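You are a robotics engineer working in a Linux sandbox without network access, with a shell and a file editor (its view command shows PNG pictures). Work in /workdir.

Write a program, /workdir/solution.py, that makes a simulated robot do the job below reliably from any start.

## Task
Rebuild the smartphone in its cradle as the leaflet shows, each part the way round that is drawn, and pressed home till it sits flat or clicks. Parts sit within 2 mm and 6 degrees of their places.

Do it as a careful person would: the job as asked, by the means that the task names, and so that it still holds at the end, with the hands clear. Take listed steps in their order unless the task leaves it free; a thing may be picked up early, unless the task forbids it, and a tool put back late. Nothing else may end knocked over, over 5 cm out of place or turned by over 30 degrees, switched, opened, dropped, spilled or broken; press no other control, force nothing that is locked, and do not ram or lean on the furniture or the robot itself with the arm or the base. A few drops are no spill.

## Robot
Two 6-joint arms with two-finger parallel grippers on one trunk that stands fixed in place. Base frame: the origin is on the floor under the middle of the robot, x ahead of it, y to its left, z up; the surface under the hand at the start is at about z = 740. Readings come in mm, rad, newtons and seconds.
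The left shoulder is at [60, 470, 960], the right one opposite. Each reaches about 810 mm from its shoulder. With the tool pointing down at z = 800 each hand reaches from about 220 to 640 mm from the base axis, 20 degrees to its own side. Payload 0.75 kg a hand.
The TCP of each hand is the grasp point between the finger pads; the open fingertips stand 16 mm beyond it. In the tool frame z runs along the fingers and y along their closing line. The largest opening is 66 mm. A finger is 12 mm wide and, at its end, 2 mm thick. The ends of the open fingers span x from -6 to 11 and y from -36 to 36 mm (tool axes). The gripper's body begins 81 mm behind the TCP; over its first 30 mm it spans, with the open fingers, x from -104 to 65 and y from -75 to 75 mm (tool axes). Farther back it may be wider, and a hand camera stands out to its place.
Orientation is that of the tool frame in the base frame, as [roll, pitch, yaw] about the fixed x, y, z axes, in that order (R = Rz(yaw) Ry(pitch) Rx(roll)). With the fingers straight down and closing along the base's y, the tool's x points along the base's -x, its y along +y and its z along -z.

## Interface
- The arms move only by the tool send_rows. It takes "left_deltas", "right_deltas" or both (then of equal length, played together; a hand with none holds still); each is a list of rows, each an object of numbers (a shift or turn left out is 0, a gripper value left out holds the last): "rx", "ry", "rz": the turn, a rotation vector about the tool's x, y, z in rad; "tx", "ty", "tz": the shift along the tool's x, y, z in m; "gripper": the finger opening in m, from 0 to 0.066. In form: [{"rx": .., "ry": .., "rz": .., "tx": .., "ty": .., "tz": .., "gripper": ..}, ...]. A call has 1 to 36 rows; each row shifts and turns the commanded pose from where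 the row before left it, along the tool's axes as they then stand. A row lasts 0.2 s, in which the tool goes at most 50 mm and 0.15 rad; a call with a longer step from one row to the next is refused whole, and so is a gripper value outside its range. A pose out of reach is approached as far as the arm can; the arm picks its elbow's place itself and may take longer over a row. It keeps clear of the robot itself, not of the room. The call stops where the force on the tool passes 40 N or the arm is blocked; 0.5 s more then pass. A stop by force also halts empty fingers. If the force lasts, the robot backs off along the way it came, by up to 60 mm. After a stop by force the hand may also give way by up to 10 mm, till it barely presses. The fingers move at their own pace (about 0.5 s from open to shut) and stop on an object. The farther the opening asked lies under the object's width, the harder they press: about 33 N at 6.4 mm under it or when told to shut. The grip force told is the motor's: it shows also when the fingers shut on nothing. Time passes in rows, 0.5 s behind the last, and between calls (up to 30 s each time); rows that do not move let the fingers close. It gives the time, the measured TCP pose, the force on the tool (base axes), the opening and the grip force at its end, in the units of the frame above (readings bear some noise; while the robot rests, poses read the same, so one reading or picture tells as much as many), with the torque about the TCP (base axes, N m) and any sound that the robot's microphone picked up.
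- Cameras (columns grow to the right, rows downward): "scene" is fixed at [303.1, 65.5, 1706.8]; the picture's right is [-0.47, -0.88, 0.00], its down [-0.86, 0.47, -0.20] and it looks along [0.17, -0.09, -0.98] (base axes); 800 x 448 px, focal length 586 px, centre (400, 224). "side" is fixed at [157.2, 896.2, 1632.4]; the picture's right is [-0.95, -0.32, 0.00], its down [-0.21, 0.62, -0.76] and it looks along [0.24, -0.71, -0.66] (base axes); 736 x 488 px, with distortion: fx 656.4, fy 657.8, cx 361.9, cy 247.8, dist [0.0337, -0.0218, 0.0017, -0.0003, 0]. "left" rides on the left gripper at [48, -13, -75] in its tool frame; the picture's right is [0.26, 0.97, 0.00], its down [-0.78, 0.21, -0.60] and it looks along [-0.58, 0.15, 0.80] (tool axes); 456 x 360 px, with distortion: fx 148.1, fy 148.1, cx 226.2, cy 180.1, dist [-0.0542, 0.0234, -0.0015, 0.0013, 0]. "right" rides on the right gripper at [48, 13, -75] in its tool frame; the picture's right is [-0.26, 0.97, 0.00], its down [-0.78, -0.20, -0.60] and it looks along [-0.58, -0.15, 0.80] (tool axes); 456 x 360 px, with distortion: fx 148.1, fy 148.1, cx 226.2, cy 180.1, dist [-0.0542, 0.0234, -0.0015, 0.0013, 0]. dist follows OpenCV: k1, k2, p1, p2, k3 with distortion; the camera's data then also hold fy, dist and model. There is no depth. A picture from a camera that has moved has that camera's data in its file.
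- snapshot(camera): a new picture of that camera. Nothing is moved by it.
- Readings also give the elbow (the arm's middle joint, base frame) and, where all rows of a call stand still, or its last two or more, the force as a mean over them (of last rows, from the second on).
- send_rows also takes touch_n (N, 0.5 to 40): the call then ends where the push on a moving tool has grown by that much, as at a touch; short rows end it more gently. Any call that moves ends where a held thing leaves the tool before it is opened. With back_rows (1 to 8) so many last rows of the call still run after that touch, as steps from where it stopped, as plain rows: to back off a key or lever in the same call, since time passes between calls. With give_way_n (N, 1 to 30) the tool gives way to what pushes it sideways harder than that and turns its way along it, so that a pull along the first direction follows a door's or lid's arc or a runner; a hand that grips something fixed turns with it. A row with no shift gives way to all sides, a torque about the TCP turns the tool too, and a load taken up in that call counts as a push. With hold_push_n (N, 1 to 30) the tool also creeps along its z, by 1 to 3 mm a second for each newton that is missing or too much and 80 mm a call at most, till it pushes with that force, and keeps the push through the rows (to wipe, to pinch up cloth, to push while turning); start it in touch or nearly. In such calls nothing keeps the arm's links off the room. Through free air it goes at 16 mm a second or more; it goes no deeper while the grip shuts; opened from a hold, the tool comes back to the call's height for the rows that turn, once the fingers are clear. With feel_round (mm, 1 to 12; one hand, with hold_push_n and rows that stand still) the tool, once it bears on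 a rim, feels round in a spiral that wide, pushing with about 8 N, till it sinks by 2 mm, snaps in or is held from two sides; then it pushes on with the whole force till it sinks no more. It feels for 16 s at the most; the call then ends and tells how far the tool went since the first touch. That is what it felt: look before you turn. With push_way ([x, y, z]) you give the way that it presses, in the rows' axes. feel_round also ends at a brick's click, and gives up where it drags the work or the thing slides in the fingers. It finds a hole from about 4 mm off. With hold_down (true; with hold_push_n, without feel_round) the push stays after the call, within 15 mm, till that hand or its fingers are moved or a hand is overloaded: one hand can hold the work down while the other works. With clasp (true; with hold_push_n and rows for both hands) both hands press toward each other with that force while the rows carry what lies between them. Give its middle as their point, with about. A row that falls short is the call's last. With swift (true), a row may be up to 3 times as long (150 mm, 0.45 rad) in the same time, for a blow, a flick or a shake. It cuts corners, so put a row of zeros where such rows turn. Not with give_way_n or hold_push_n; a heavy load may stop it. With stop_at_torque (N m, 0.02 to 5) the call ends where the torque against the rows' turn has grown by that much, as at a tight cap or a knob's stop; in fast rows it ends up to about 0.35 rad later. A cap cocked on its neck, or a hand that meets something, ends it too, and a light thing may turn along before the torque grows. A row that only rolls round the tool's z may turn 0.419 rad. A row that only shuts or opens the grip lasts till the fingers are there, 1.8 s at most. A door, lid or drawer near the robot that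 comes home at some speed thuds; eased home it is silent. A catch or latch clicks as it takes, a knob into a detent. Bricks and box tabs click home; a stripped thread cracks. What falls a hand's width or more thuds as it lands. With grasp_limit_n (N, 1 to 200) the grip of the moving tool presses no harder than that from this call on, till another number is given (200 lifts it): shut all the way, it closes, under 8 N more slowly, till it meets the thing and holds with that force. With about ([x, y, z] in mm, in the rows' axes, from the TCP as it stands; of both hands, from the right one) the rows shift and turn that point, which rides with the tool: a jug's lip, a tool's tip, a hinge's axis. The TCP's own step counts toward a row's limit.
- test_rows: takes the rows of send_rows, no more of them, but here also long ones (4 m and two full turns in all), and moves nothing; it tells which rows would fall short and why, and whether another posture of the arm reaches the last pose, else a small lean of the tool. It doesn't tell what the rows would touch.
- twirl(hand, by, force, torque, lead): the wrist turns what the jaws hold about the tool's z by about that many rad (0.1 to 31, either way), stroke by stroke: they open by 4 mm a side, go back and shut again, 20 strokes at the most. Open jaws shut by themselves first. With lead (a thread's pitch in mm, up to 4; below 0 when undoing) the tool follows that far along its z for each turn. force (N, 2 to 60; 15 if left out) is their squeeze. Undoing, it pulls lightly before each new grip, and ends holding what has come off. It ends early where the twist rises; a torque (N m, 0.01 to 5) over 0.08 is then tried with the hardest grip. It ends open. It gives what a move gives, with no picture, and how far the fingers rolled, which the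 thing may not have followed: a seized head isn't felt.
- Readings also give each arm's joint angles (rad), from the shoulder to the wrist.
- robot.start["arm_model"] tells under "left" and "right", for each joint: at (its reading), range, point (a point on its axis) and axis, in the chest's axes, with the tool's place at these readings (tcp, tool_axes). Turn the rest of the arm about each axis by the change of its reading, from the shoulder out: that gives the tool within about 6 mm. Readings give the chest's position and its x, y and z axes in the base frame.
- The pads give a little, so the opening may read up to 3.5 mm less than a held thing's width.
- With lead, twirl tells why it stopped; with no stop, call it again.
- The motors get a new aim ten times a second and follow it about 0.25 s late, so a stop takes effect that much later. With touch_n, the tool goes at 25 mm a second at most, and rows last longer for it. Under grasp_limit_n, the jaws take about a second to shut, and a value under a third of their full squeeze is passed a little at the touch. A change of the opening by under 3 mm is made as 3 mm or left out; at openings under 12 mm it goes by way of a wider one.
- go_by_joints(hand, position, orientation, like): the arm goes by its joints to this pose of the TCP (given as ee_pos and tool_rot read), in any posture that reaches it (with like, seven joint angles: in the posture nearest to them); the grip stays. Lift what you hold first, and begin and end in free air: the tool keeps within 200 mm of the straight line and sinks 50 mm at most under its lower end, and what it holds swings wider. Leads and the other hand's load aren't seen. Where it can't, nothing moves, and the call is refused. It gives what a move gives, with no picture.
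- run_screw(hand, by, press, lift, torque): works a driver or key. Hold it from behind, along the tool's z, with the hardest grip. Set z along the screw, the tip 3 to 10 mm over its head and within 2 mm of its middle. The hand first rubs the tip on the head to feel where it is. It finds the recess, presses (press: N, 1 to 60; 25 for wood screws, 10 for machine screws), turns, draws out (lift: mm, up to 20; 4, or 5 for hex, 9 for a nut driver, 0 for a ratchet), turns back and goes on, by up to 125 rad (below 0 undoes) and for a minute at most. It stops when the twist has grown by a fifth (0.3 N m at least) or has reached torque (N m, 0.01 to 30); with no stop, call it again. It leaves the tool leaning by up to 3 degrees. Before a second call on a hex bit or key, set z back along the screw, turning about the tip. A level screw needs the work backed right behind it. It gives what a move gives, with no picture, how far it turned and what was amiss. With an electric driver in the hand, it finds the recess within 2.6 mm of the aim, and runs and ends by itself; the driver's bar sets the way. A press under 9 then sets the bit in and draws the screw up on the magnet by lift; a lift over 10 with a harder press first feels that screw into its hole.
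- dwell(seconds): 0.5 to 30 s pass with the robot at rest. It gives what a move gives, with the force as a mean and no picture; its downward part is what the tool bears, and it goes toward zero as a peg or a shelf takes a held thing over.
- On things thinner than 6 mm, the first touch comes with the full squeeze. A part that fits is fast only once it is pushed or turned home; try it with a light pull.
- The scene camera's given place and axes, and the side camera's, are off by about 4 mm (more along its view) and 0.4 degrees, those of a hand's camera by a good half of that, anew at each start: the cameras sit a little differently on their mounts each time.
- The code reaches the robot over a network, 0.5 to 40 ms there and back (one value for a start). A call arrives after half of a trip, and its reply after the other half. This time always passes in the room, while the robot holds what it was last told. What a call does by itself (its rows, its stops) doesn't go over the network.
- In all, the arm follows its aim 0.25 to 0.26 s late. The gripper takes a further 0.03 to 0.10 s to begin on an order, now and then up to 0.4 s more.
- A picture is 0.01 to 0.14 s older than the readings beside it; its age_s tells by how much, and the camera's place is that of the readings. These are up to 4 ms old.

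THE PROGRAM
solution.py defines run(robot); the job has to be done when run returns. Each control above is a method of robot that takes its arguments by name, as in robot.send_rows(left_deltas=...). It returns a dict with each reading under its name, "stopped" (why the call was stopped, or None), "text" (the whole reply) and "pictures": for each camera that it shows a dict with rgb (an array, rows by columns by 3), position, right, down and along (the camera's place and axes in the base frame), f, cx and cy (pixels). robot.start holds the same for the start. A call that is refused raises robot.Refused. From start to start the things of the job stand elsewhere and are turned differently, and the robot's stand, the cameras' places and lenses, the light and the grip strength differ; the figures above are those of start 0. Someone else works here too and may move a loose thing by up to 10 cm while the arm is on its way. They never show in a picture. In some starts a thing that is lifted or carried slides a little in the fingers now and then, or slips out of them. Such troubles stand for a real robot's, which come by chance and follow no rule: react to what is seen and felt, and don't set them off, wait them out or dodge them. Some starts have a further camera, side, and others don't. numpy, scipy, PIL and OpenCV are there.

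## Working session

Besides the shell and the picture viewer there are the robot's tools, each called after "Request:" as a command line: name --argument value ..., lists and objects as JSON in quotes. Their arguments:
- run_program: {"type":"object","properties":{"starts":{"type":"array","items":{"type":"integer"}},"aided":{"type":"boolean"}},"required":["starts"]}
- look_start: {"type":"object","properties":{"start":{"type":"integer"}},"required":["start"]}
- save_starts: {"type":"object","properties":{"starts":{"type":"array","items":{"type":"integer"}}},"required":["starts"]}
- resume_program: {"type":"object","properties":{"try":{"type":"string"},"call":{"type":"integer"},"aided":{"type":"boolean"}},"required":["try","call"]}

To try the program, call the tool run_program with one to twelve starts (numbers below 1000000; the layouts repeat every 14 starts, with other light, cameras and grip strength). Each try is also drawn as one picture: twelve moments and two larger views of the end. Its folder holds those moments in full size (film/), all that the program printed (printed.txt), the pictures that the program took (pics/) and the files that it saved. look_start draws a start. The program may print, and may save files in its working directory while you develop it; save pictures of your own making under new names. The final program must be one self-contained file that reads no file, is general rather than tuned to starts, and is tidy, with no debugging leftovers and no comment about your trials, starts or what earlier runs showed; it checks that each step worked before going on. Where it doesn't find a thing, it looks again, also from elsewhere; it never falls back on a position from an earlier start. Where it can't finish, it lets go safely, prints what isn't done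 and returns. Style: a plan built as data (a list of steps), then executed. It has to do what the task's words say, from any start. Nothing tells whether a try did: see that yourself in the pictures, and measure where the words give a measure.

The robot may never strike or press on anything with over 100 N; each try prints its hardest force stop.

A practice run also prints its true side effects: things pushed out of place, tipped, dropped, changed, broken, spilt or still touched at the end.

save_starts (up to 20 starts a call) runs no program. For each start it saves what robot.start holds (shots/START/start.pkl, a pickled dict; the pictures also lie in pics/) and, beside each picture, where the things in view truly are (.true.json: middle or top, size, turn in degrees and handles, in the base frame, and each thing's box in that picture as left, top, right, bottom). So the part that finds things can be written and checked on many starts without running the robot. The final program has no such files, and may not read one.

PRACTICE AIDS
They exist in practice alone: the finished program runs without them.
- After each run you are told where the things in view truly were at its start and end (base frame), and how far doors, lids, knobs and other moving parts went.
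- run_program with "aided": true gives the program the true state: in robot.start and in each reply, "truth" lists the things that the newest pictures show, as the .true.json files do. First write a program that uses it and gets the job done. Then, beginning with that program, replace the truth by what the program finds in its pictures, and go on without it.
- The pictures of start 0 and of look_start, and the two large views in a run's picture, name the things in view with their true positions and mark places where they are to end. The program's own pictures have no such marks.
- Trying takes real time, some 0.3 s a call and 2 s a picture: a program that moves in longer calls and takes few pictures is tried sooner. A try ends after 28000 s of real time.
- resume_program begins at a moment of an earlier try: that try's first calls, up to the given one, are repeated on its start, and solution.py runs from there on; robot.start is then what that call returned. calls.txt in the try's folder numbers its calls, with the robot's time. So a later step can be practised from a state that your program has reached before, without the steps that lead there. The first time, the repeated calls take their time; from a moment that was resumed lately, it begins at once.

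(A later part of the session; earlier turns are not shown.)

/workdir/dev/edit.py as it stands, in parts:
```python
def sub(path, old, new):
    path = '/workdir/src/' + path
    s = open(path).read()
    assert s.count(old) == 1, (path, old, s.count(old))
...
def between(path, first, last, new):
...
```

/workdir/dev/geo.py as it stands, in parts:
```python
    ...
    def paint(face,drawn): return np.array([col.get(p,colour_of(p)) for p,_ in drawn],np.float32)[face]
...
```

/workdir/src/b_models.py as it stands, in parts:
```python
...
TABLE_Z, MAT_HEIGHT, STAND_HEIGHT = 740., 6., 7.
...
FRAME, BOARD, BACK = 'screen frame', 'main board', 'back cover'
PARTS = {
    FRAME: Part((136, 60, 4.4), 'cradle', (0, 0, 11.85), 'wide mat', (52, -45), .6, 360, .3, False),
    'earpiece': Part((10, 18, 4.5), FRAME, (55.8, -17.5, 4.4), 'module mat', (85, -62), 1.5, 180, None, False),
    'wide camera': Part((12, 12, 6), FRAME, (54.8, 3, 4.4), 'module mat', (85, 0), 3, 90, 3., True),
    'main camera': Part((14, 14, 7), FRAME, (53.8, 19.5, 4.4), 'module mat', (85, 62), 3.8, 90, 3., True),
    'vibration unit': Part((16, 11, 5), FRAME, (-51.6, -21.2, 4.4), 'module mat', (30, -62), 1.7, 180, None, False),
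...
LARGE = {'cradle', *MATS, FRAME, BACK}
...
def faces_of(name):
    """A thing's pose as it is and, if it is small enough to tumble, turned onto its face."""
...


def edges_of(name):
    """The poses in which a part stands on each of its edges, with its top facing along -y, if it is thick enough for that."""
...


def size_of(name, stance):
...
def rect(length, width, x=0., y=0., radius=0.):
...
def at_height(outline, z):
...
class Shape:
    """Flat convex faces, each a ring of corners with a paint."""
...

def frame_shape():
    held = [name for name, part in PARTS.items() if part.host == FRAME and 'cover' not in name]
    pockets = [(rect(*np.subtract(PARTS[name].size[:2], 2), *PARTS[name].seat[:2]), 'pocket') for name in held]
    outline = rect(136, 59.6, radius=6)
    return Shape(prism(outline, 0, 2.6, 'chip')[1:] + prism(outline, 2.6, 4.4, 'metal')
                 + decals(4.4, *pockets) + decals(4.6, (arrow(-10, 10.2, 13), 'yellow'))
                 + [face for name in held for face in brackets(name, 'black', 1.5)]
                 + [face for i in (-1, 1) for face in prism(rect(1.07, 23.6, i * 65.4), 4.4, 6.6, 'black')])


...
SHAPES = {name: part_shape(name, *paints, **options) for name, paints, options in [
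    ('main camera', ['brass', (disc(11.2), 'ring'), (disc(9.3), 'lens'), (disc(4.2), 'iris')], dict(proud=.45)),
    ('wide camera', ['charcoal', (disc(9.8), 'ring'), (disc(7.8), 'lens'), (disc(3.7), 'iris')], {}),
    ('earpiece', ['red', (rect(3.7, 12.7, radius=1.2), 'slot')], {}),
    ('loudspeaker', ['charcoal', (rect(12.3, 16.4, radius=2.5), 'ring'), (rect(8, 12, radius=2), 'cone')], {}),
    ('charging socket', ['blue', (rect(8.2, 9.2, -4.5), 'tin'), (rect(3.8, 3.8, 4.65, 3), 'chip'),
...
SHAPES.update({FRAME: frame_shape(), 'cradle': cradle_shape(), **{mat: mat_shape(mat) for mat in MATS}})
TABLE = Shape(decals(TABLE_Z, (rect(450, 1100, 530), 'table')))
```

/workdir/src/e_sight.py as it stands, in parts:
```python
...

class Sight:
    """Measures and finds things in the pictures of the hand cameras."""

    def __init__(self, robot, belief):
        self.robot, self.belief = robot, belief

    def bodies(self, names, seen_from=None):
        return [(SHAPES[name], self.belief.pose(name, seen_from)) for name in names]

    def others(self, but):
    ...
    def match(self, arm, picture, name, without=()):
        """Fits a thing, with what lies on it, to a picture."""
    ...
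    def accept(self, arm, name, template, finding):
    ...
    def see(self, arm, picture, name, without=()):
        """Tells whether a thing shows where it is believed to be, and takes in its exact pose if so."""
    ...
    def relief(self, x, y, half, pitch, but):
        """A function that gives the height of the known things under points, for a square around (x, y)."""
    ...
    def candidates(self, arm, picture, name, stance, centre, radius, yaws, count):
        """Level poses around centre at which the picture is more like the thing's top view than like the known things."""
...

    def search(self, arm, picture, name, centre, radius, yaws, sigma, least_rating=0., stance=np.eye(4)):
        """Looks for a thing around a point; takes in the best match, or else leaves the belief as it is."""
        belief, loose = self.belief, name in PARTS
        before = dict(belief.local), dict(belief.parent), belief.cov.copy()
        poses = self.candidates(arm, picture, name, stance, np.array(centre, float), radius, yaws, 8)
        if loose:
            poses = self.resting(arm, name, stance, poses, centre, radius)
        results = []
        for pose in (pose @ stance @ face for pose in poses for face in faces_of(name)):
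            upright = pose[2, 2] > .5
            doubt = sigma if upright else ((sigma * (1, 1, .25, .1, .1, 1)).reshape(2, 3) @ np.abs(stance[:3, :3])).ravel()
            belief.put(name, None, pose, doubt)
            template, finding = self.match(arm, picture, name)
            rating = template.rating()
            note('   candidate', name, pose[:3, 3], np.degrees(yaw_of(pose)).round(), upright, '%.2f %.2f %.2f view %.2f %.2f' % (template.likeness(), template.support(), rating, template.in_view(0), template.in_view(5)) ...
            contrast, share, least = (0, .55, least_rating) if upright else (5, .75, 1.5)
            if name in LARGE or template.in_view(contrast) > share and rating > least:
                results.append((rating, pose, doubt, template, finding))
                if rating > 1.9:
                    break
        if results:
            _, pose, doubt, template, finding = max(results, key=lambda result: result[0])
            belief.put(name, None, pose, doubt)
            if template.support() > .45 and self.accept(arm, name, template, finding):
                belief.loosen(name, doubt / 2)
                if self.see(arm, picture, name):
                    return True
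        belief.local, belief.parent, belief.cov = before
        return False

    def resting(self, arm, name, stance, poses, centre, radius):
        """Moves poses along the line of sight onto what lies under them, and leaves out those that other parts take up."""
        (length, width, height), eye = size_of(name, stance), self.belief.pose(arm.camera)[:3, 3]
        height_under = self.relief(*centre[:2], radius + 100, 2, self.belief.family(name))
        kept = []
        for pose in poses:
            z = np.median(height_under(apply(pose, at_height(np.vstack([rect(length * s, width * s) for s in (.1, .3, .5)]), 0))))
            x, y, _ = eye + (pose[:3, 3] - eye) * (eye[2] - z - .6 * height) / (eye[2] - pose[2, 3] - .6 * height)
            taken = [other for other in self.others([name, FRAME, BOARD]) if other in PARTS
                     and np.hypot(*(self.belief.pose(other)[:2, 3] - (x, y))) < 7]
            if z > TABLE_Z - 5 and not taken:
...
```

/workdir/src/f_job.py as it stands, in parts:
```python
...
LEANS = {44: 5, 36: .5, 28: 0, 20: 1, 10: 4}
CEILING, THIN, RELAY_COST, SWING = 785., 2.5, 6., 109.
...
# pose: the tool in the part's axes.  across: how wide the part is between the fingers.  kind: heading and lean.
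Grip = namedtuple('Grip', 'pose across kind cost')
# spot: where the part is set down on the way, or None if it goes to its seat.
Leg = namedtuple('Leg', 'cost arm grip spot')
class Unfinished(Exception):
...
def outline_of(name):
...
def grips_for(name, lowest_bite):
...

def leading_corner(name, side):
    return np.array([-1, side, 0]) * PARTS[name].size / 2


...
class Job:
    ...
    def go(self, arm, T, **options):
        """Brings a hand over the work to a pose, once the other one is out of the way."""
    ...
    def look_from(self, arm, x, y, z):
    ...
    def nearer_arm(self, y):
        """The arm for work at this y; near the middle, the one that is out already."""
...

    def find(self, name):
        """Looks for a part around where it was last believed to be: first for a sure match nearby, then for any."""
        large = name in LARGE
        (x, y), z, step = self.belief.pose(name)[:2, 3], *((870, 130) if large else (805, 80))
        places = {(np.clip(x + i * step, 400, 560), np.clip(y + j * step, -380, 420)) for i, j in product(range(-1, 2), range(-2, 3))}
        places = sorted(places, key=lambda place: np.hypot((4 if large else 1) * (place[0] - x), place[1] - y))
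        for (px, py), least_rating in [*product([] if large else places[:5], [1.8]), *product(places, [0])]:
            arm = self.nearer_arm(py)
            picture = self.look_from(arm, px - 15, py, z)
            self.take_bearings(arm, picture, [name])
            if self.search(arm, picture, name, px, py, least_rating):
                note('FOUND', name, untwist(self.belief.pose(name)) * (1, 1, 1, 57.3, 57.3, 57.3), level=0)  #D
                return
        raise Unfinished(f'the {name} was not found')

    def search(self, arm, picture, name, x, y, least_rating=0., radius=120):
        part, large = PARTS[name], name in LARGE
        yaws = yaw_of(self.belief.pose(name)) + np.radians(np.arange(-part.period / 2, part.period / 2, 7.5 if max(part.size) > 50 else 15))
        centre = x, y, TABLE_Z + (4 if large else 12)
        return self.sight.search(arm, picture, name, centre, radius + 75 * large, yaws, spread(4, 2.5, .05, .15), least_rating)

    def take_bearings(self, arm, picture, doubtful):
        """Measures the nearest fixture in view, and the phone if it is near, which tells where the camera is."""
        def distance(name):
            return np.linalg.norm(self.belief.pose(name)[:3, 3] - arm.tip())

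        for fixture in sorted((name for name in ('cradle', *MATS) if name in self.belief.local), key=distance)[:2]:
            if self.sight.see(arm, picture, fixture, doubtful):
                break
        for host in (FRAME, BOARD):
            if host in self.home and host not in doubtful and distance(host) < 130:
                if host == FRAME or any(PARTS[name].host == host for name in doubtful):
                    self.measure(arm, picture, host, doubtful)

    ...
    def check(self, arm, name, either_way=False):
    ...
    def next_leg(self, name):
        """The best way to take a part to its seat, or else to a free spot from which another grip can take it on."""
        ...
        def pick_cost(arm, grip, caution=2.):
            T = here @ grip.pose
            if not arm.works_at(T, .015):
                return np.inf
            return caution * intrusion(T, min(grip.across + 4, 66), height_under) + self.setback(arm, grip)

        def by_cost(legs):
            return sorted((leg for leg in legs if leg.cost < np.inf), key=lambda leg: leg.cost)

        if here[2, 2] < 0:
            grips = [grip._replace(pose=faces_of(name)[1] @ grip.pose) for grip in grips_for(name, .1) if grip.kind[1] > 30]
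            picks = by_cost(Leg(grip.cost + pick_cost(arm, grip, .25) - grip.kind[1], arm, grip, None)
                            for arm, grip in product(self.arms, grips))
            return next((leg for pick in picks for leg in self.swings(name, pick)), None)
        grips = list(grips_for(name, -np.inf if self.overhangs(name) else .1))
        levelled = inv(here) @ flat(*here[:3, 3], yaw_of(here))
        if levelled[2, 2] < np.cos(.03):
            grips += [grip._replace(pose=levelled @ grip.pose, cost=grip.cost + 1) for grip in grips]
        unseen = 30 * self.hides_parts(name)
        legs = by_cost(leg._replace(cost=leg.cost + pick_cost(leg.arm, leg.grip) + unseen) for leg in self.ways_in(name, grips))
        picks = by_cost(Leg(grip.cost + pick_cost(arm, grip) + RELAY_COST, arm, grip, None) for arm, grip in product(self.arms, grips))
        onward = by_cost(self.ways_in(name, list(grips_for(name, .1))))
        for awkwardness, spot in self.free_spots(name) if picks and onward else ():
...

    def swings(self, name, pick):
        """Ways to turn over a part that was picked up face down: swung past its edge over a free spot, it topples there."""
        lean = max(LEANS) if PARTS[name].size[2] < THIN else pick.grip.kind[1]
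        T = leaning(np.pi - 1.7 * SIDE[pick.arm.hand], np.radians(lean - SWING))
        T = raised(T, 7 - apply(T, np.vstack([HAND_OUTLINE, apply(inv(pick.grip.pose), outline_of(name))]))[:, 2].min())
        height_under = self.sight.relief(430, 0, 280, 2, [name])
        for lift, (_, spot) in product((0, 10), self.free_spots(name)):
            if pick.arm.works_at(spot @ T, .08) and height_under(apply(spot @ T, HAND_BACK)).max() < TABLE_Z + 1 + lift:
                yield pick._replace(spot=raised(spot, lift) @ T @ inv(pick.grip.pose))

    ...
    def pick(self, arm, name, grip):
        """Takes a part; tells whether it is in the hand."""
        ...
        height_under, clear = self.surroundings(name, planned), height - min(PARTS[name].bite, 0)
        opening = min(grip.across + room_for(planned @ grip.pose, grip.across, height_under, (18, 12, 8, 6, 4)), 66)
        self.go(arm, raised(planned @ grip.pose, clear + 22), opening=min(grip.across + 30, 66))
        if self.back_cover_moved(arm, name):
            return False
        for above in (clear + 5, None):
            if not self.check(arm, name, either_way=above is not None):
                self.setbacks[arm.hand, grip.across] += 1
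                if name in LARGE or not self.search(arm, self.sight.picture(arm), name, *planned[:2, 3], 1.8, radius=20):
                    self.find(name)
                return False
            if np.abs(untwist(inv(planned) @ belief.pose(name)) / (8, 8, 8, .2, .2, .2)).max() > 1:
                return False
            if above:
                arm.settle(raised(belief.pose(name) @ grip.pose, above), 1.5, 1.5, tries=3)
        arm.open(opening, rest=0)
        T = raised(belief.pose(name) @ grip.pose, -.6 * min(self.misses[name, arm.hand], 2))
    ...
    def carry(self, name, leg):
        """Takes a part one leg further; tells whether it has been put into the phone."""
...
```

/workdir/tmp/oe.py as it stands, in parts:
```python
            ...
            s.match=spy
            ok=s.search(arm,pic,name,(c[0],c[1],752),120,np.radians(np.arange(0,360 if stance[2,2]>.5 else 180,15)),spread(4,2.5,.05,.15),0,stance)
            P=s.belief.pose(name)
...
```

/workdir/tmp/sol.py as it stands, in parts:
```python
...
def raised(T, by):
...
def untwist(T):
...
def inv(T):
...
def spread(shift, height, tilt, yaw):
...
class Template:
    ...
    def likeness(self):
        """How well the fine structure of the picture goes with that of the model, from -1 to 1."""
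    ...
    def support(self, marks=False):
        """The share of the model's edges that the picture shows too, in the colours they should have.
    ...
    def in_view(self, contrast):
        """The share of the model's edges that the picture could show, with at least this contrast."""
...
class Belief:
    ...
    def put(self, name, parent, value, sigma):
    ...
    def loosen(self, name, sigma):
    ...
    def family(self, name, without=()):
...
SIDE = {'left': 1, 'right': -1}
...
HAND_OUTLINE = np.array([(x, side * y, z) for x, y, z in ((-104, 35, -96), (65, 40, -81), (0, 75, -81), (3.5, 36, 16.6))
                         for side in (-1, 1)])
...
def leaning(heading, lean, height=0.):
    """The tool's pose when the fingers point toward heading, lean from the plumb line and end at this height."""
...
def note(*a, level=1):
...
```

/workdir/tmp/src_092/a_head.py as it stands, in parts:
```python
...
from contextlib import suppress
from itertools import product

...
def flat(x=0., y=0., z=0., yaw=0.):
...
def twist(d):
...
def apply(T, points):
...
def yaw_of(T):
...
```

View /workdir/tmp/v.png

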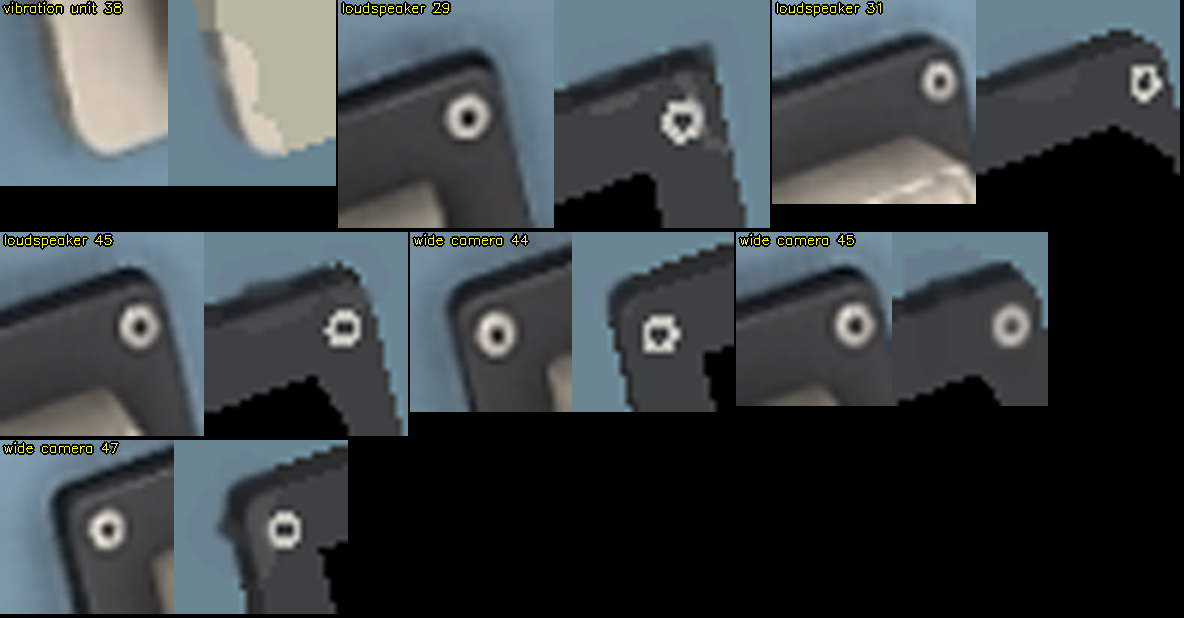

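```bash
cd /workdir; cat > tmp/ed.py <<'EOF'
from edit import *
e='e_sight.py'
sub(e, """        return [(SHAPES[name], self.belief.pose(name, seen_from)) for name in names]
""", """        return [((STANDING if name in STANDING and abs(self.belief.pose(name)[2, 2]) < .5 else SHAPES)[name],
                 self.belief.pose(name, seen_from)) for name in names]
""")
sub('b_models.py', """def frame_shape():
""", '''def standing(shape):
    """A part's shape as it is lit when it stands on an edge: its sides bright, its faces in the shade."""
    shape = copy(shape)
    shape.paints = [paint.partition('|')[0] if '|' in paint else paint + '|0' for paint in shape.paints]
    return shape


def frame_shape():
''')
sub('b_models.py', "TABLE = Shape(", "STANDING = {name: standing(SHAPES[name]) for name in PARTS if edges_of(name)}\nTABLE = Shape(")
sub('a_head.py', "from itertools", "from copy import copy\nfrom itertools")
between(e, "    def search(self, arm, picture, name,", None, '''    def search(self, arm, picture, name, centre, radius, yaws, sigma, least_rating=0., stance=np.eye(4)):
        """Looks for a thing around a point; takes in the best match, or else leaves the belief as it is."""
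        belief, results = self.belief, []
        before = dict(belief.local), dict(belief.parent), belief.cov.copy()
        poses = self.candidates(arm, picture, name, stance, np.array(centre, float), radius, yaws, 8)
        height_under = self.relief(*centre[:2], radius + 100, 2, belief.family(name))
        if name in PARTS:
            poses = self.resting(arm, name, stance, poses, height_under)
        for pose in (pose @ stance @ face for pose in poses for face in faces_of(name)):
            upright = pose[2, 2] > .5
            doubt = sigma if upright else ((sigma * (1, 1, .25, .1, .1, 1)).reshape(2, 3) @ np.abs(stance[:3, :3])).ravel()
            belief.put(name, None, pose, doubt)
            template, finding = self.match(arm, picture, name)
            rating = template.rating()
            note('   candidate', name, pose[:3, 3], np.degrees(yaw_of(pose)).round(), upright, '%.2f %.2f %.2f view %.2f %.2f' % (template.likeness(), template.support(), rating, template.in_view(0), template.in_view(5)), level=2)  #D
            contrast, share, least = (0, .55, least_rating) if upright else (5, .75, 1.5 if pose[2, 2] < -.5 else least_rating)
            if name in LARGE or template.in_view(contrast) > share and rating > least and not sunk(name, pose @ twist(finding[2]), height_under):
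                results.append((rating, pose, doubt, template, finding))
                if rating > 1.9:
                    break
        if results:
            _, pose, doubt, template, finding = max(results, key=lambda result: result[0])
            belief.put(name, None, pose, doubt)
            if template.support() > .45 and self.accept(arm, name, template, finding):
                belief.loosen(name, doubt / 2)
                if self.see(arm, picture, name):
                    return True
        belief.local, belief.parent, belief.cov = before
        return False

    def resting(self, arm, name, stance, poses, height_under):
        """Moves poses along the line of sight onto what lies under them, and leaves out those that other parts take up."""
        (length, width, height), eye = size_of(name, stance), self.belief.pose(arm.camera)[:3, 3]
        kept = []
        for pose in poses:
            z = np.median(height_under(apply(pose, at_height(np.vstack([rect(length * s, width * s) for s in (.1, .3, .5)]), 0))))
            x, y, _ = eye + (pose[:3, 3] - eye) * (eye[2] - z - .6 * height) / (eye[2] - pose[2, 3] - .6 * height)
            taken = [other for other in self.others([name, FRAME, BOARD]) if other in PARTS
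                     and np.hypot(*(self.belief.pose(other)[:2, 3] - (x, y))) < 7]
            if z > TABLE_Z - 5 and not taken:
                kept.append(flat(x, y, z, yaw_of(pose)))
        return kept
''')
sub(e, """class Sight:
""", '''def sunk(name, pose, height_under):
    """Tells whether a part would lie inside other things at this pose, so that it is their edges that match."""
    length, width, height = PARTS[name].size
    points = apply(pose, at_height(np.vstack([rect(length * s, width * s) for s in (.1, .4, .7)]), height / 2))
    return np.percentile(height_under(points) - points[:, 2], 60) > max(3.5 - height / 2, 1)


class Sight:
''')
EOF
PYTHONPATH=dev python3 tmp/ed.py; sed -i 's/spread(4,2.5,.05,.15),0,stance)/spread(4,2.5,.05,.15),0 if stance[2,2]>.5 else 1.3,stance)/' tmp/oe.py; python3 tmp/oe.py
```

```text
vibratio 4 off 23 -- r1.17 l0.95 s0.30 v0.99 | OK r1.59 l0.94 s0.65 v1.00 d2 n1.0 | OK r1.48 l0.88 s0.60 v1.00 d6 n-1.0
vibratio 5 off 39 -- r1.36 l0.95 s0.40 v0.98 | -- r1.53 l0.66 s0.55 v0.21 | -- r1.53 l0.81 s0.29 v0.23
vibratio 6 off 58 -- r1.41 l0.73 s0.46 v0.24 | OK r1.70 l0.92 s0.57 v0.97 d142 n1.0 | OK r1.55 l0.91 s0.56 v1.00 d2 n1.0
vibratio 7 off 86 -- r0.98 l0.77 s0.27 v0.95 | -- r1.00 l0.73 s0.27 v0.96 | -- r0.82 l0.75 s0.26 v0.99
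vibratio 37 off 43 -- r1.26 l0.92 s0.45 v1.00 | OK r1.84 l0.92 s0.49 v0.99 d108 n-1.0 | OK r1.61 l0.89 s0.49 v1.00 d2 n1.0
vibratio 38 off 141 -- r1.04 l0.55 s0.13 v1.00 | -- r1.20 l0.66 s0.34 v0.99 | -- r1.06 l0.67 s0.26 v1.00
vibratio 45 off 96 -- r1.49 l0.94 s0.55 v1.00 | -- r0.85 l0.55 s0.30 v0.96 | -- r0.62 l0.58 s0.24 v0.99
earpiece 12 off 25 -- r1.07 l0.69 s0.38 v0.41 | OK r1.58 l0.84 s0.74 v1.00 d10 n-1.0 | OK r1.87 l0.97 s0.90 v1.00 d9 n-1.0
earpiece 13 off 51 -- r1.21 l0.75 s0.46 v0.45 | -- r1.06 l0.64 s0.22 v1.00 | -- r0.90 l0.75 s0.15 v1.00
earpiece 14 off 61 -- r1.04 l0.54 s0.49 v1.00 | OK r1.77 l0.93 s0.84 v1.00 d4 n1.0 | OK r1.79 l0.93 s0.86 v1.00 d1 n1.0
earpiece 15 off 85 -- r1.07 l0.70 s0.36 v0.44 | -- r0.85 l0.58 s0.34 v1.00 | -- r1.14 l0.85 s0.29 v1.00
earpiece 37 off 15 -- r1.11 l0.76 s0.35 v0.46 | OK r1.62 l0.86 s0.76 v1.00 d7 n-1.0 | OK r1.88 l0.98 s0.90 v1.00 d4 n-1.0
earpiece 38 off 92 -- r1.14 l0.76 s0.37 v0.51 | -- r1.47 l0.82 s0.31 v1.00 | OK r2.02 l0.92 s0.82 v1.00 d0 n1.0
earpiece 45 off 106 -- r1.09 l0.63 s0.51 v1.00 | -- r1.42 l0.60 s0.51 v1.00 | OK r2.21 l0.95 s0.87 v1.00 d0 n1.0
main cam 20 off 27 -- r1.00 l0.76 s0.24 v0.26 | OK r1.81 l0.93 s0.79 v1.00 d2 n1.0
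main cam 21 off 56 -- r0.55 l0.79 s0.27 v0.92 | -- r1.09 l0.61 s0.48 v0.37
main cam 22 off 52 -- r0.84 l0.49 s0.40 v1.00 | OK r1.46 l0.77 s0.69 v1.00 d7 n-1.0
main cam 23 off 86 -- r0.64 l0.75 s0.10 v1.00 | -- r0.95 l0.81 s0.14 v0.12
main cam 37 off 47 -- r0.87 l0.49 s0.42 v1.00 | OK r1.53 l0.79 s0.70 v1.00 d7 n-1.0
main cam 38 off 130 -- r0.79 l0.84 s0.10 v1.00 | OK r1.81 l0.83 s0.47 v0.99 d174 n0.1
main cam 45 off 52 -- r0.88 l0.81 s0.07 v0.21 | OK r1.73 l0.86 s0.71 v1.00 d1 n1.0
loudspea 28 off 27 -- r1.79 l0.93 s0.64 v0.48 | -- r0.94 l0.75 s0.39 v0.74 | -- r1.64 l0.89 s0.39 v0.49
loudspea 29 off 63 -- r1.77 l0.93 s0.63 v0.47 | -- r0.95 l0.75 s0.46 v0.46 | -- r1.65 l0.83 s0.39 v0.51
loudspea 30 off 51 -- r1.45 l0.87 s0.58 v0.48 | OK r1.57 l0.83 s0.74 v1.00 d2 n1.0 | OK r1.61 l0.87 s0.74 v1.00 d1 n1.0
loudspea 31 off 88 -- r1.72 l0.91 s0.69 v0.66 | -- r0.97 l0.59 s0.38 v0.42 | -- r0.90 l0.72 s0.35 v0.71
loudspea 37 off 70 -- r1.55 l0.94 s0.61 v0.43 | -- r1.01 l0.61 s0.33 v0.28 | -- r1.24 l0.70 s0.40 v0.26
loudspea 38 off 118 -- r1.22 l0.68 s0.61 v0.37 | OK r1.75 l0.95 s0.80 v1.00 d3 n1.0 | OK r1.75 l0.95 s0.80 v1.00 d0 n1.0
loudspea 45 off 27 -- r1.83 l0.90 s0.69 v0.65 | OK r1.39 l0.73 s0.66 v1.00 d5 n-1.0 | -- r1.60 l0.89 s0.31 v0.51
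charging 36 off 28 -- r1.11 l0.88 s0.17 v1.00 | OK r1.77 l0.89 s0.71 v1.00 d2 n1.0 | OK r1.65 l0.77 s0.58 v1.00 d3 n1.0
charging 37 off 58 -- r0.96 l0.83 s0.13 v0.60 | -- r1.35 l0.90 s0.36 v0.77 | -- r1.20 l0.78 s0.32 v0.82
charging 38 off 52 -- r0.82 l0.56 s0.14 v1.00 | OK r1.81 l0.89 s0.69 v1.00 d2 n1.0 | OK r1.70 l0.78 s0.60 v1.00 d1 n1.0
charging 39 off 88 -- r1.09 l0.73 s0.37 v1.00 | -- r0.86 l0.86 s0.18 v0.63 | -- r1.01 l0.85 s0.23 v0.58
charging 37 off 58 -- r0.96 l0.83 s0.13 v0.60 | -- r1.35 l0.90 s0.36 v0.77 | -- r1.20 l0.78 s0.32 v0.82
charging 38 off 52 -- r0.82 l0.56 s0.14 v1.00 | OK r1.81 l0.89 s0.69 v1.00 d2 n1.0 | OK r1.70 l0.78 s0.60 v1.00 d1 n1.0
charging 45 off 94 -- r1.21 l0.83 s0.30 v0.72 | OK r2.04 l0.88 s0.71 v1.00 d2 n1.0 | -- r1.22 l0.60 s0.48 v1.00
wide cam 44 off 28 -- r1.51 l0.93 s0.59 v0.61 | -- r1.31 l0.83 s0.48 v0.53
wide cam 45 off 62 -- r1.58 l0.94 s0.64 v0.76 | -- r1.18 l0.81 s0.38 v0.85
wide cam 46 off 52 -- r1.34 l0.98 s0.53 v0.74 | OK r1.63 l0.88 s0.75 v1.00 d1 n1.0
wide cam 47 off 88 -- r1.05 l0.75 s0.52 v0.95 | -- r1.49 l0.77 s0.66 v0.44
wide cam 45 off 62 -- r1.58 l0.94 s0.64 v0.76 | -- r1.18 l0.81 s0.38 v0.85
```

```bash
cd /workdir; cat > tmp/ed.py <<'EOF'
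from edit import *
e='e_sight.py'
between(e, "    def search(self, arm, picture, name,", "            belief.put(name, None, pose, doubt)\n            template, finding", '''    def search(self, arm, picture, name, centre, radius, yaws, sigma, least_rating=0., on_edge=False):
        """Looks for a thing around a point; takes in the best match, or else leaves the belief as it is."""
        belief, guesses, results = self.belief, [], []
        before = dict(belief.local), dict(belief.parent), belief.cov.copy()
        height_under = self.relief(*centre[:2], radius + 100, 2, belief.family(name))
        for stance in edges_of(name) if on_edge else [np.eye(4)]:
            poses = self.candidates(arm, picture, name, stance, np.array(centre, float), radius, yaws, 3 if on_edge else 8)
            poses = self.resting(arm, name, stance, poses, height_under) if name in PARTS else poses
            guesses += product(poses, [stance], faces_of(name))
        for place, stance, face in guesses:
            pose, upright = place @ stance @ face, (stance @ face)[2, 2] > .5
            doubt = sigma if upright else ((sigma * (1, 1, .25, .1, .1, 1)).reshape(2, 3) @ np.abs(stance[:3, :3])).ravel()
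''')
sub(e, "(5, .75, 1.5 if pose[2, 2] < -.5 else least_rating)", "(5, .75, 1.5)")
sub(e, "if template.support() > .45 and", "if template.support() > (.55 if on_edge else .45) and")
f='f_job.py'
between(f, "    def find(self, name):", "    def take_bearings(", '''    def find(self, name):
        """Looks for a part around where it was last believed to be: for a sure match nearby, for any, and for it on edge."""
        large = name in LARGE
        (x, y), z, step = self.belief.pose(name)[:2, 3], *((870, 130) if large else (805, 80))
        places = {(np.clip(x + i * step, 400, 560), np.clip(y + j * step, -380, 420)) for i, j in product(range(-1, 2), range(-2, 3))}
        places = sorted(places, key=lambda place: np.hypot((4 if large else 1) * (place[0] - x), place[1] - y))
        rounds = [([] if large else places[:5], dict(least_rating=1.8)), (places, {}),
                  (places if edges_of(name) else [], dict(on_edge=True, radius=75))]
        for (px, py), options in ((place, options) for some, options in rounds for place in some):
            arm = self.nearer_arm(py)
            picture = self.look_from(arm, px - 15, py, z)
            self.take_bearings(arm, picture, [name])
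            if self.search(arm, picture, name, px, py, **options):
                note('FOUND', name, untwist(self.belief.pose(name)) * (1, 1, 1, 57.3, 57.3, 57.3), options, level=0)  #D
                return
        raise Unfinished(f'the {name} was not found')

    def search(self, arm, picture, name, x, y, radius=120, **options):
        part, large = PARTS[name], name in LARGE
        turns = np.arange(0, max(part.period, 180), 7.5 if max(part.size) > 50 else 15)
        centre, yaws = (x, y, TABLE_Z + (4 if large else 12)), yaw_of(self.belief.pose(name)) + np.radians(turns)
        return self.sight.search(arm, picture, name, centre, radius + 75 * large, yaws, spread(4, 2.5, .05, .15), **options)

''')
sub(f, "name, *planned[:2, 3], 1.8, radius=20)", "name, *planned[:2, 3], 20, least_rating=1.8)")
between(f, "        if here[2, 2] < 0:\n", "        grips = list(grips_for(name, -np.inf", '''        if here[2, 2] < .5:
            ends = {grip.kind: (grip, end) for grip, end in righting_grips(name, here)}
            picks = by_cost(Leg(grip.cost + pick_cost(arm, grip, .25), arm, grip, None)
                            for arm, (grip, _) in product(self.arms, ends.values()))
            return next((leg for pick in picks for leg in self.swings(name, pick, ends[pick.grip.kind][1])), None)
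''')
between(f, "    def swings(self, name, pick):", "        height_under = self.sight.relief(430", '''    def swings(self, name, pick, lean):
        """Ways to let a part go over a free spot with the hand swung to this lean, so that it topples onto its underside."""
        T = leaning(np.pi - 1.7 * SIDE[pick.arm.hand], np.radians(lean))
        T = raised(T, max(7 - apply(T, HAND_OUTLINE)[:, 2].min(), 1 - apply(T @ inv(pick.grip.pose), outline_of(name))[:, 2].min()))
''')
sub(f, "def leading_corner(name, side):", '''def righting_grips(name, pose):
    """Grips for a part that lies face down or stands on an edge, each with the lean at which to let it go."""
    if pose[2, 2] < -.5 or not edges_of(name):
        for grip in grips_for(name, .1):
            lean = grip.kind[1]
            if lean > 30:
                yield (grip._replace(pose=faces_of(name)[1] @ grip.pose, cost=grip.cost - lean),
                       (max(LEANS) if PARTS[name].size[2] < THIN else lean) - SWING)
        return
    stance = max(edges_of(name), key=lambda stance: (pose @ inv(stance))[2, 2])
    across, _, tall = size_of(name, stance)
    for way, lean in product((1, -1), LEANS):
        if lean - 45 * way < 70:
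            yield Grip(inv(stance) @ leaning(way * np.pi / 2, np.radians(lean), tall - 5), across, (way, lean), lean / 4), lean - 45 * way


def leading_corner(name, side):''')
EOF
PYTHONPATH=dev python3 tmp/ed.py; grep -n "period" src/*.py | cut -c1-170
```

```text
src/b_models.py:8:# bite: height of the fingertips over its underside.  period: the turn in degrees after which it looks the same.
src/b_models.py:10:Part = namedtuple('Part', 'size host seat mat stand bite period hover clicks')
src/e_sight.py:74:        others = [pose @ turned for turned in faces_of(name)[1:] + [flat(yaw=np.pi)] * (PARTS[name].period == 360)]
src/f_job.py:168:        turns = np.arange(0, max(part.period, 180), 7.5 if max(part.size) > 50 else 15)
```

```bash
cd /workdir; cat > tmp/ed.py <<'EOF'
from edit import *
f='f_job.py'
between(f, "    def search(self, arm, picture, name, x, y,", "    def take_bearings(", '''    def search(self, arm, picture, name, x, y, radius=120, least_rating=0., on_edge=False):
        part, large = PARTS[name], name in LARGE
        half = 90 if on_edge else part.period / 2
        yaws = yaw_of(self.belief.pose(name)) + np.radians(np.arange(-half, half, 7.5 if max(part.size) > 50 else 15))
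        centre = x, y, TABLE_Z + (4 if large else 12)
        return self.sight.search(arm, picture, name, centre, radius + 75 * large, yaws, spread(4, 2.5, .05, .15), least_rating, on_edge)

''')
between(f, "        if here[2, 2] < .5:\n", "        grips = list(grips_for(name, -np.inf", '''        if here[2, 2] < (.5 if edges_of(name) else 0):
            picks = by_cost(Leg(grip.cost + pick_cost(arm, grip, .25), arm, grip, None)
                            for arm, grip in product(self.arms, righting_grips(name, here)))
            return next((leg for pick in picks for leg in self.swings(name, pick)), None)
''')
sub(f, '''    def swings(self, name, pick, lean):
        """Ways to let a part go over a free spot with the hand swung to this lean, so that it topples onto its underside."""
        T = leaning(np.pi - 1.7 * SIDE[pick.arm.hand], np.radians(lean))
''', '''    def swings(self, name, pick):
        """Ways to right a part: swung past its edge and let go over a free spot, it topples onto its underside."""
        T = leaning(np.pi - 1.7 * SIDE[pick.arm.hand], np.radians(pick.grip.last_lean))
''')
between(f, "def righting_grips(name, pose):", "def leading_corner(", '''def righting_grips(name, pose):
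    """Grips for a part that lies face down or stands on an edge."""
    if pose[2, 2] < -.5 or not edges_of(name):
        for grip in grips_for(name, .1):
            lean = grip.kind[1]
            if lean > 30:
                yield grip._replace(pose=faces_of(name)[1] @ grip.pose, cost=grip.cost - lean,
                                    last_lean=(max(LEANS) if PARTS[name].size[2] < THIN else lean) - SWING)
    else:
        stance = max(edges_of(name), key=lambda stance: (pose @ inv(stance))[2, 2])
        across, _, tall = size_of(name, stance)
        for way, lean in product((1, -1), LEANS):
            if lean - 45 * way < 70:
                pose = inv(stance) @ leaning(way * np.pi / 2, np.radians(lean), tall - 5)
                yield Grip(pose, across, (way, lean), lean / 4, lean - 45 * way)


''')
sub(f, """Grip = namedtuple('Grip', 'pose across kind cost')
""", """# last_lean: to which the hand swings if the part has to be righted.
Grip = namedtuple('Grip', 'pose across kind cost last_lean', defaults=[None])
""")
EOF
PYTHONPATH=dev python3 tmp/ed.py
cat > tmp/xe2.py <<'EOF'
def tell(job, name):
    for t in job.robot.truth:
        if t['name'].startswith(name): note('TRUTH', name, t['centre'], t['yaw'], t['tilt'], t['foot_top_z'], level=-1)
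def experiment(job):
    for name in ('wide camera', 'charging socket', 'earpiece', 'loudspeaker', 'main camera', 'vibration unit'):
        x, y, _ = job.belief.pose(name)[:3, 3]
        job.belief.put(name, None, flat(x + 15, y - 10, TABLE_Z), spread(20, 20, .3, .5))
        try:
            job.find(name)
            for i in range(8):
                tell(job, name)
                if job.belief.pose(name)[2, 2] > .9:
                    arm = job.nearer_arm(job.belief.pose(name)[1, 3])
                    job.look_from(arm, *job.belief.pose(name)[:2, 3] - (15, 0), 780)
                    if job.check(arm, name, either_way=True) and job.belief.pose(name)[2, 2] > .9: break
                    if job.belief.pose(name)[2, 2] > .9: job.find(name)
                    continue
                leg = job.next_leg(name)
                note('RIGHT', name, leg.arm.hand, leg.grip.kind, leg.grip.across, leg.grip.last_lean, 'up', job.belief.pose(name)[:3, 2], level=-1)
                job.carry(name, leg)
            tell(job, name)
        except Exception: note(traceback.format_exc()[-300:], level=-1)
EOF
grep "^CK" runs/094_start113/trace.txt | cut -c1-50; python3 build.py debug resume=runs/094_start113/ck_175.pkl exp=tmp/xe2.py v=0
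```

```text
CK 38 stood vibration unit t=87 truth [376.0, 109.
CK 67 stood earpiece t=140 truth [419.0, 83.0, 745
CK 93 stood main camera t=187 truth [359.0, 66.0, 
CK 121 stood loudspeaker t=237 truth [359.0, 25.0,
CK 148 stood charging socket t=291 truth [423.0, 2
CK 175 stood wide camera t=339 truth [358.0, -33.0
```

Request:
resume_program --try "094_start113" --call 175 --aided true

```text
start 113: the program ran to its end; ended at 1258 s after 379 calls; force stops 0; side effects: none; picture: runs/095_start113/film.png
truly, at the start (base frame, mm): screen frame middle [525.0, 181.0, 756.0], turned -90.0 degrees; earpiece middle [600.0, -229.0, 755.0], turned -86.0 degrees; loudspeaker middle [536.0, -109.0, 756.0], turned -86.0 degrees; vibration unit middle [545.0, -233.0, 756.0], turned -86.0 degrees; main board middle [388.0, 181.0, 755.0], turned -90.0 degrees; flat battery pack middle [388.0, 271.0, 756.0], turned -90.0 degrees; main camera middle [591.0, -105.0, 756.0], turned -86.0 degrees; wide camera middle [595.0, -167.0, 756.0], turned -86.0 degrees; charging socket block middle [540.0, -171.0, 756.0], turned -86.0 degrees; chip shield middle [483.0, -140.0, 754.0], turned -86.0 degrees; card reader middle [488.0, -210.0, 754.0], turned -86.0 degrees; board cover middle [425.0, -134.0, 754.0], turned -86.0 degrees; speaker cover middle [432.0, -224.0, 754.0], turned -86.0 degrees; back cover middle [562.0, 311.0, 750.0], turned 135.0 degrees; wide parts mat middle [473.0, 226.0, 746.0], turned -90.0 degrees; module mat middle [510.0, -173.0, 746.0], turned -86.0 degrees
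truly, at the end (base frame, mm): screen frame middle [525.0, 181.0, 756.0], turned -90.0 degrees; earpiece middle [419.0, 83.0, 745.0], turned 173.0 degrees; loudspeaker middle [359.0, 25.0, 749.0], turned 172.0 degrees; vibration unit middle [416.0, -42.0, 743.0], turned 96.0 degrees; main board middle [388.0, 181.0, 755.0], turned -90.0 degrees; flat battery pack middle [388.0, 271.0, 756.0], turned -90.0 degrees; main camera middle [359.0, 66.0, 747.0], turned 172.0 degrees; wide camera middle [358.0, -33.0, 746.0], turned 172.0 degrees; charging socket block middle [398.0, -7.0, 743.0], turned 97.0 degrees; chip shield middle [483.0, -140.0, 754.0], turned -86.0 degrees; card reader middle [488.0, -210.0, 754.0], turned -86.0 degrees; board cover middle [425.0, -134.0, 754.0], turned -86.0 degrees; speaker cover middle [432.0, -224.0, 754.0], turned -86.0 degrees; back cover middle [562.0, 311.0, 750.0], turned 135.0 degrees; module mat middle [510.0, -173.0, 746.0], turned -86.0 degrees; wide parts mat middle [473.0, 226.0, 746.0], turned -90.0 degrees
 -0.02]
   ends earpiece [2.17 2.1 ]
TRUTH earpiece [419.0, 83.0, 745.0] 173.0 90 [740.0, 750.0]
RIGHT earpiece left (1, 10) 18.0 -35 up [0.12 0.99 0.02]
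   ends earpiece [2.25 2.17]
TRUTH earpiece [419.0, 83.0, 745.0] 173.0 90 [740.0, 750.0]
RIGHT earpiece left (1, 10) 18.0 -35 up [-0.12 -0.99 -0.01]
   ends earpiece [2.18 2.12]
TRUTH earpiece [419.0, 83.0, 745.0] 173.0 90 [740.0, 750.0]
Traceback (most recent call last):
  File "solution.py", line 1798, in experiment
    job.find(name)
    ~~~~~~~~^^^^^^
  File "solution.py", line 1185, in find
    raise Unfinished(f'the {name} was not found')
<run_path>.Unfinished: the loudspeaker was not found

FOUND main camera [360.82  70.7  746.9   89.76  -7.82  -7.81] {'on_edge': True, 'radius': 75}
TRUTH main camera [359.0, 66.0, 747.0] 172.0 90 [740.0, 754.0]
RIGHT main camera left (1, 10) 14.0 -35 up [-0.17 -0.98 -0.  ]
   ends main camera [1.94 1.88]
TRUTH main camera [359.0, 66.0, 747.0] 172.0 90 [740.0, 754.0]
RIGHT main camera left (1, 10) 14.0 -35 up [ 0.17  0.99 -0.  ]
   ends main camera [1.93 1.72]
TRUTH main camera [359.0, 66.0, 747.0] 172.0 90 [740.0, 754.0]
RIGHT main camera left (1, 10) 14.0 -35 up [-0.15 -0.99 -0.  ]
   ends main camera [1.91 1.87]
TRUTH main camera [359.0, 66.0, 747.0] 172.0 90 [740.0, 754.0]
RIGHT main camera left (1, 10) 14.0 -35 up [0.15 0.99 0.01]
   ends main camera [1.9  1.71]
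TRUTH main camera [359.0, 66.0, 747.0] 172.0 90 [740.0, 754.0]
RIGHT main camera left (1, 10) 14.0 -35 up [-0.14 -0.99 -0.01]
   ends main camera [1.88 1.86]
TRUTH main camera [359.0, 66.0, 747.0] 172.0 90 [740.0, 754.0]
RIGHT main camera left (1, 10) 14.0 -35 up [0.14 0.99 0.02]
   ends main camera [1.93 1.74]
TRUTH main camera [359.0, 66.0, 747.0] 172.0 90 [740.0, 754.0]
RIGHT main camera left (1, 10) 14.0 -35 up [-0.14 -0.99 -0.02]
   ends main camera [1.95 1.92]
TRUTH main camera [359.0, 66.0, 747.0] 172.0 90 [740.0, 754.0]
RIGHT main camera left (1, 10) 14.0 -35 up [0.14 0.99 0.03]
   ends main camera [1.94 1.74]
TRUTH main camera [359.0, 66.0, 747.0] 172.0 90 [740.0, 754.0]
FOUND vibration unit [377.71 112.37 745.46  89.84   6.35   6.35] {'on_edge': True, 'radius': 75}
TRUTH vibration unit [376.0, 109.0, 745.0] 97.0 90 [740.0, 751.0]
RIGHT vibration unit left (1, 10) 16.0 -35 up [ 0.14 -0.99  0.  ]
TRUTH vibration unit [416.0, -42.0, 743.0] 96.0 0 [740.0, 745.0]
   ends vibration unit [-0.16 -0.36]
TRUTH vibration unit [416.0, -42.0, 743.0] 96.0 0 [740.0, 745.0]
END calls 554 pictures 150 cpu 221
```

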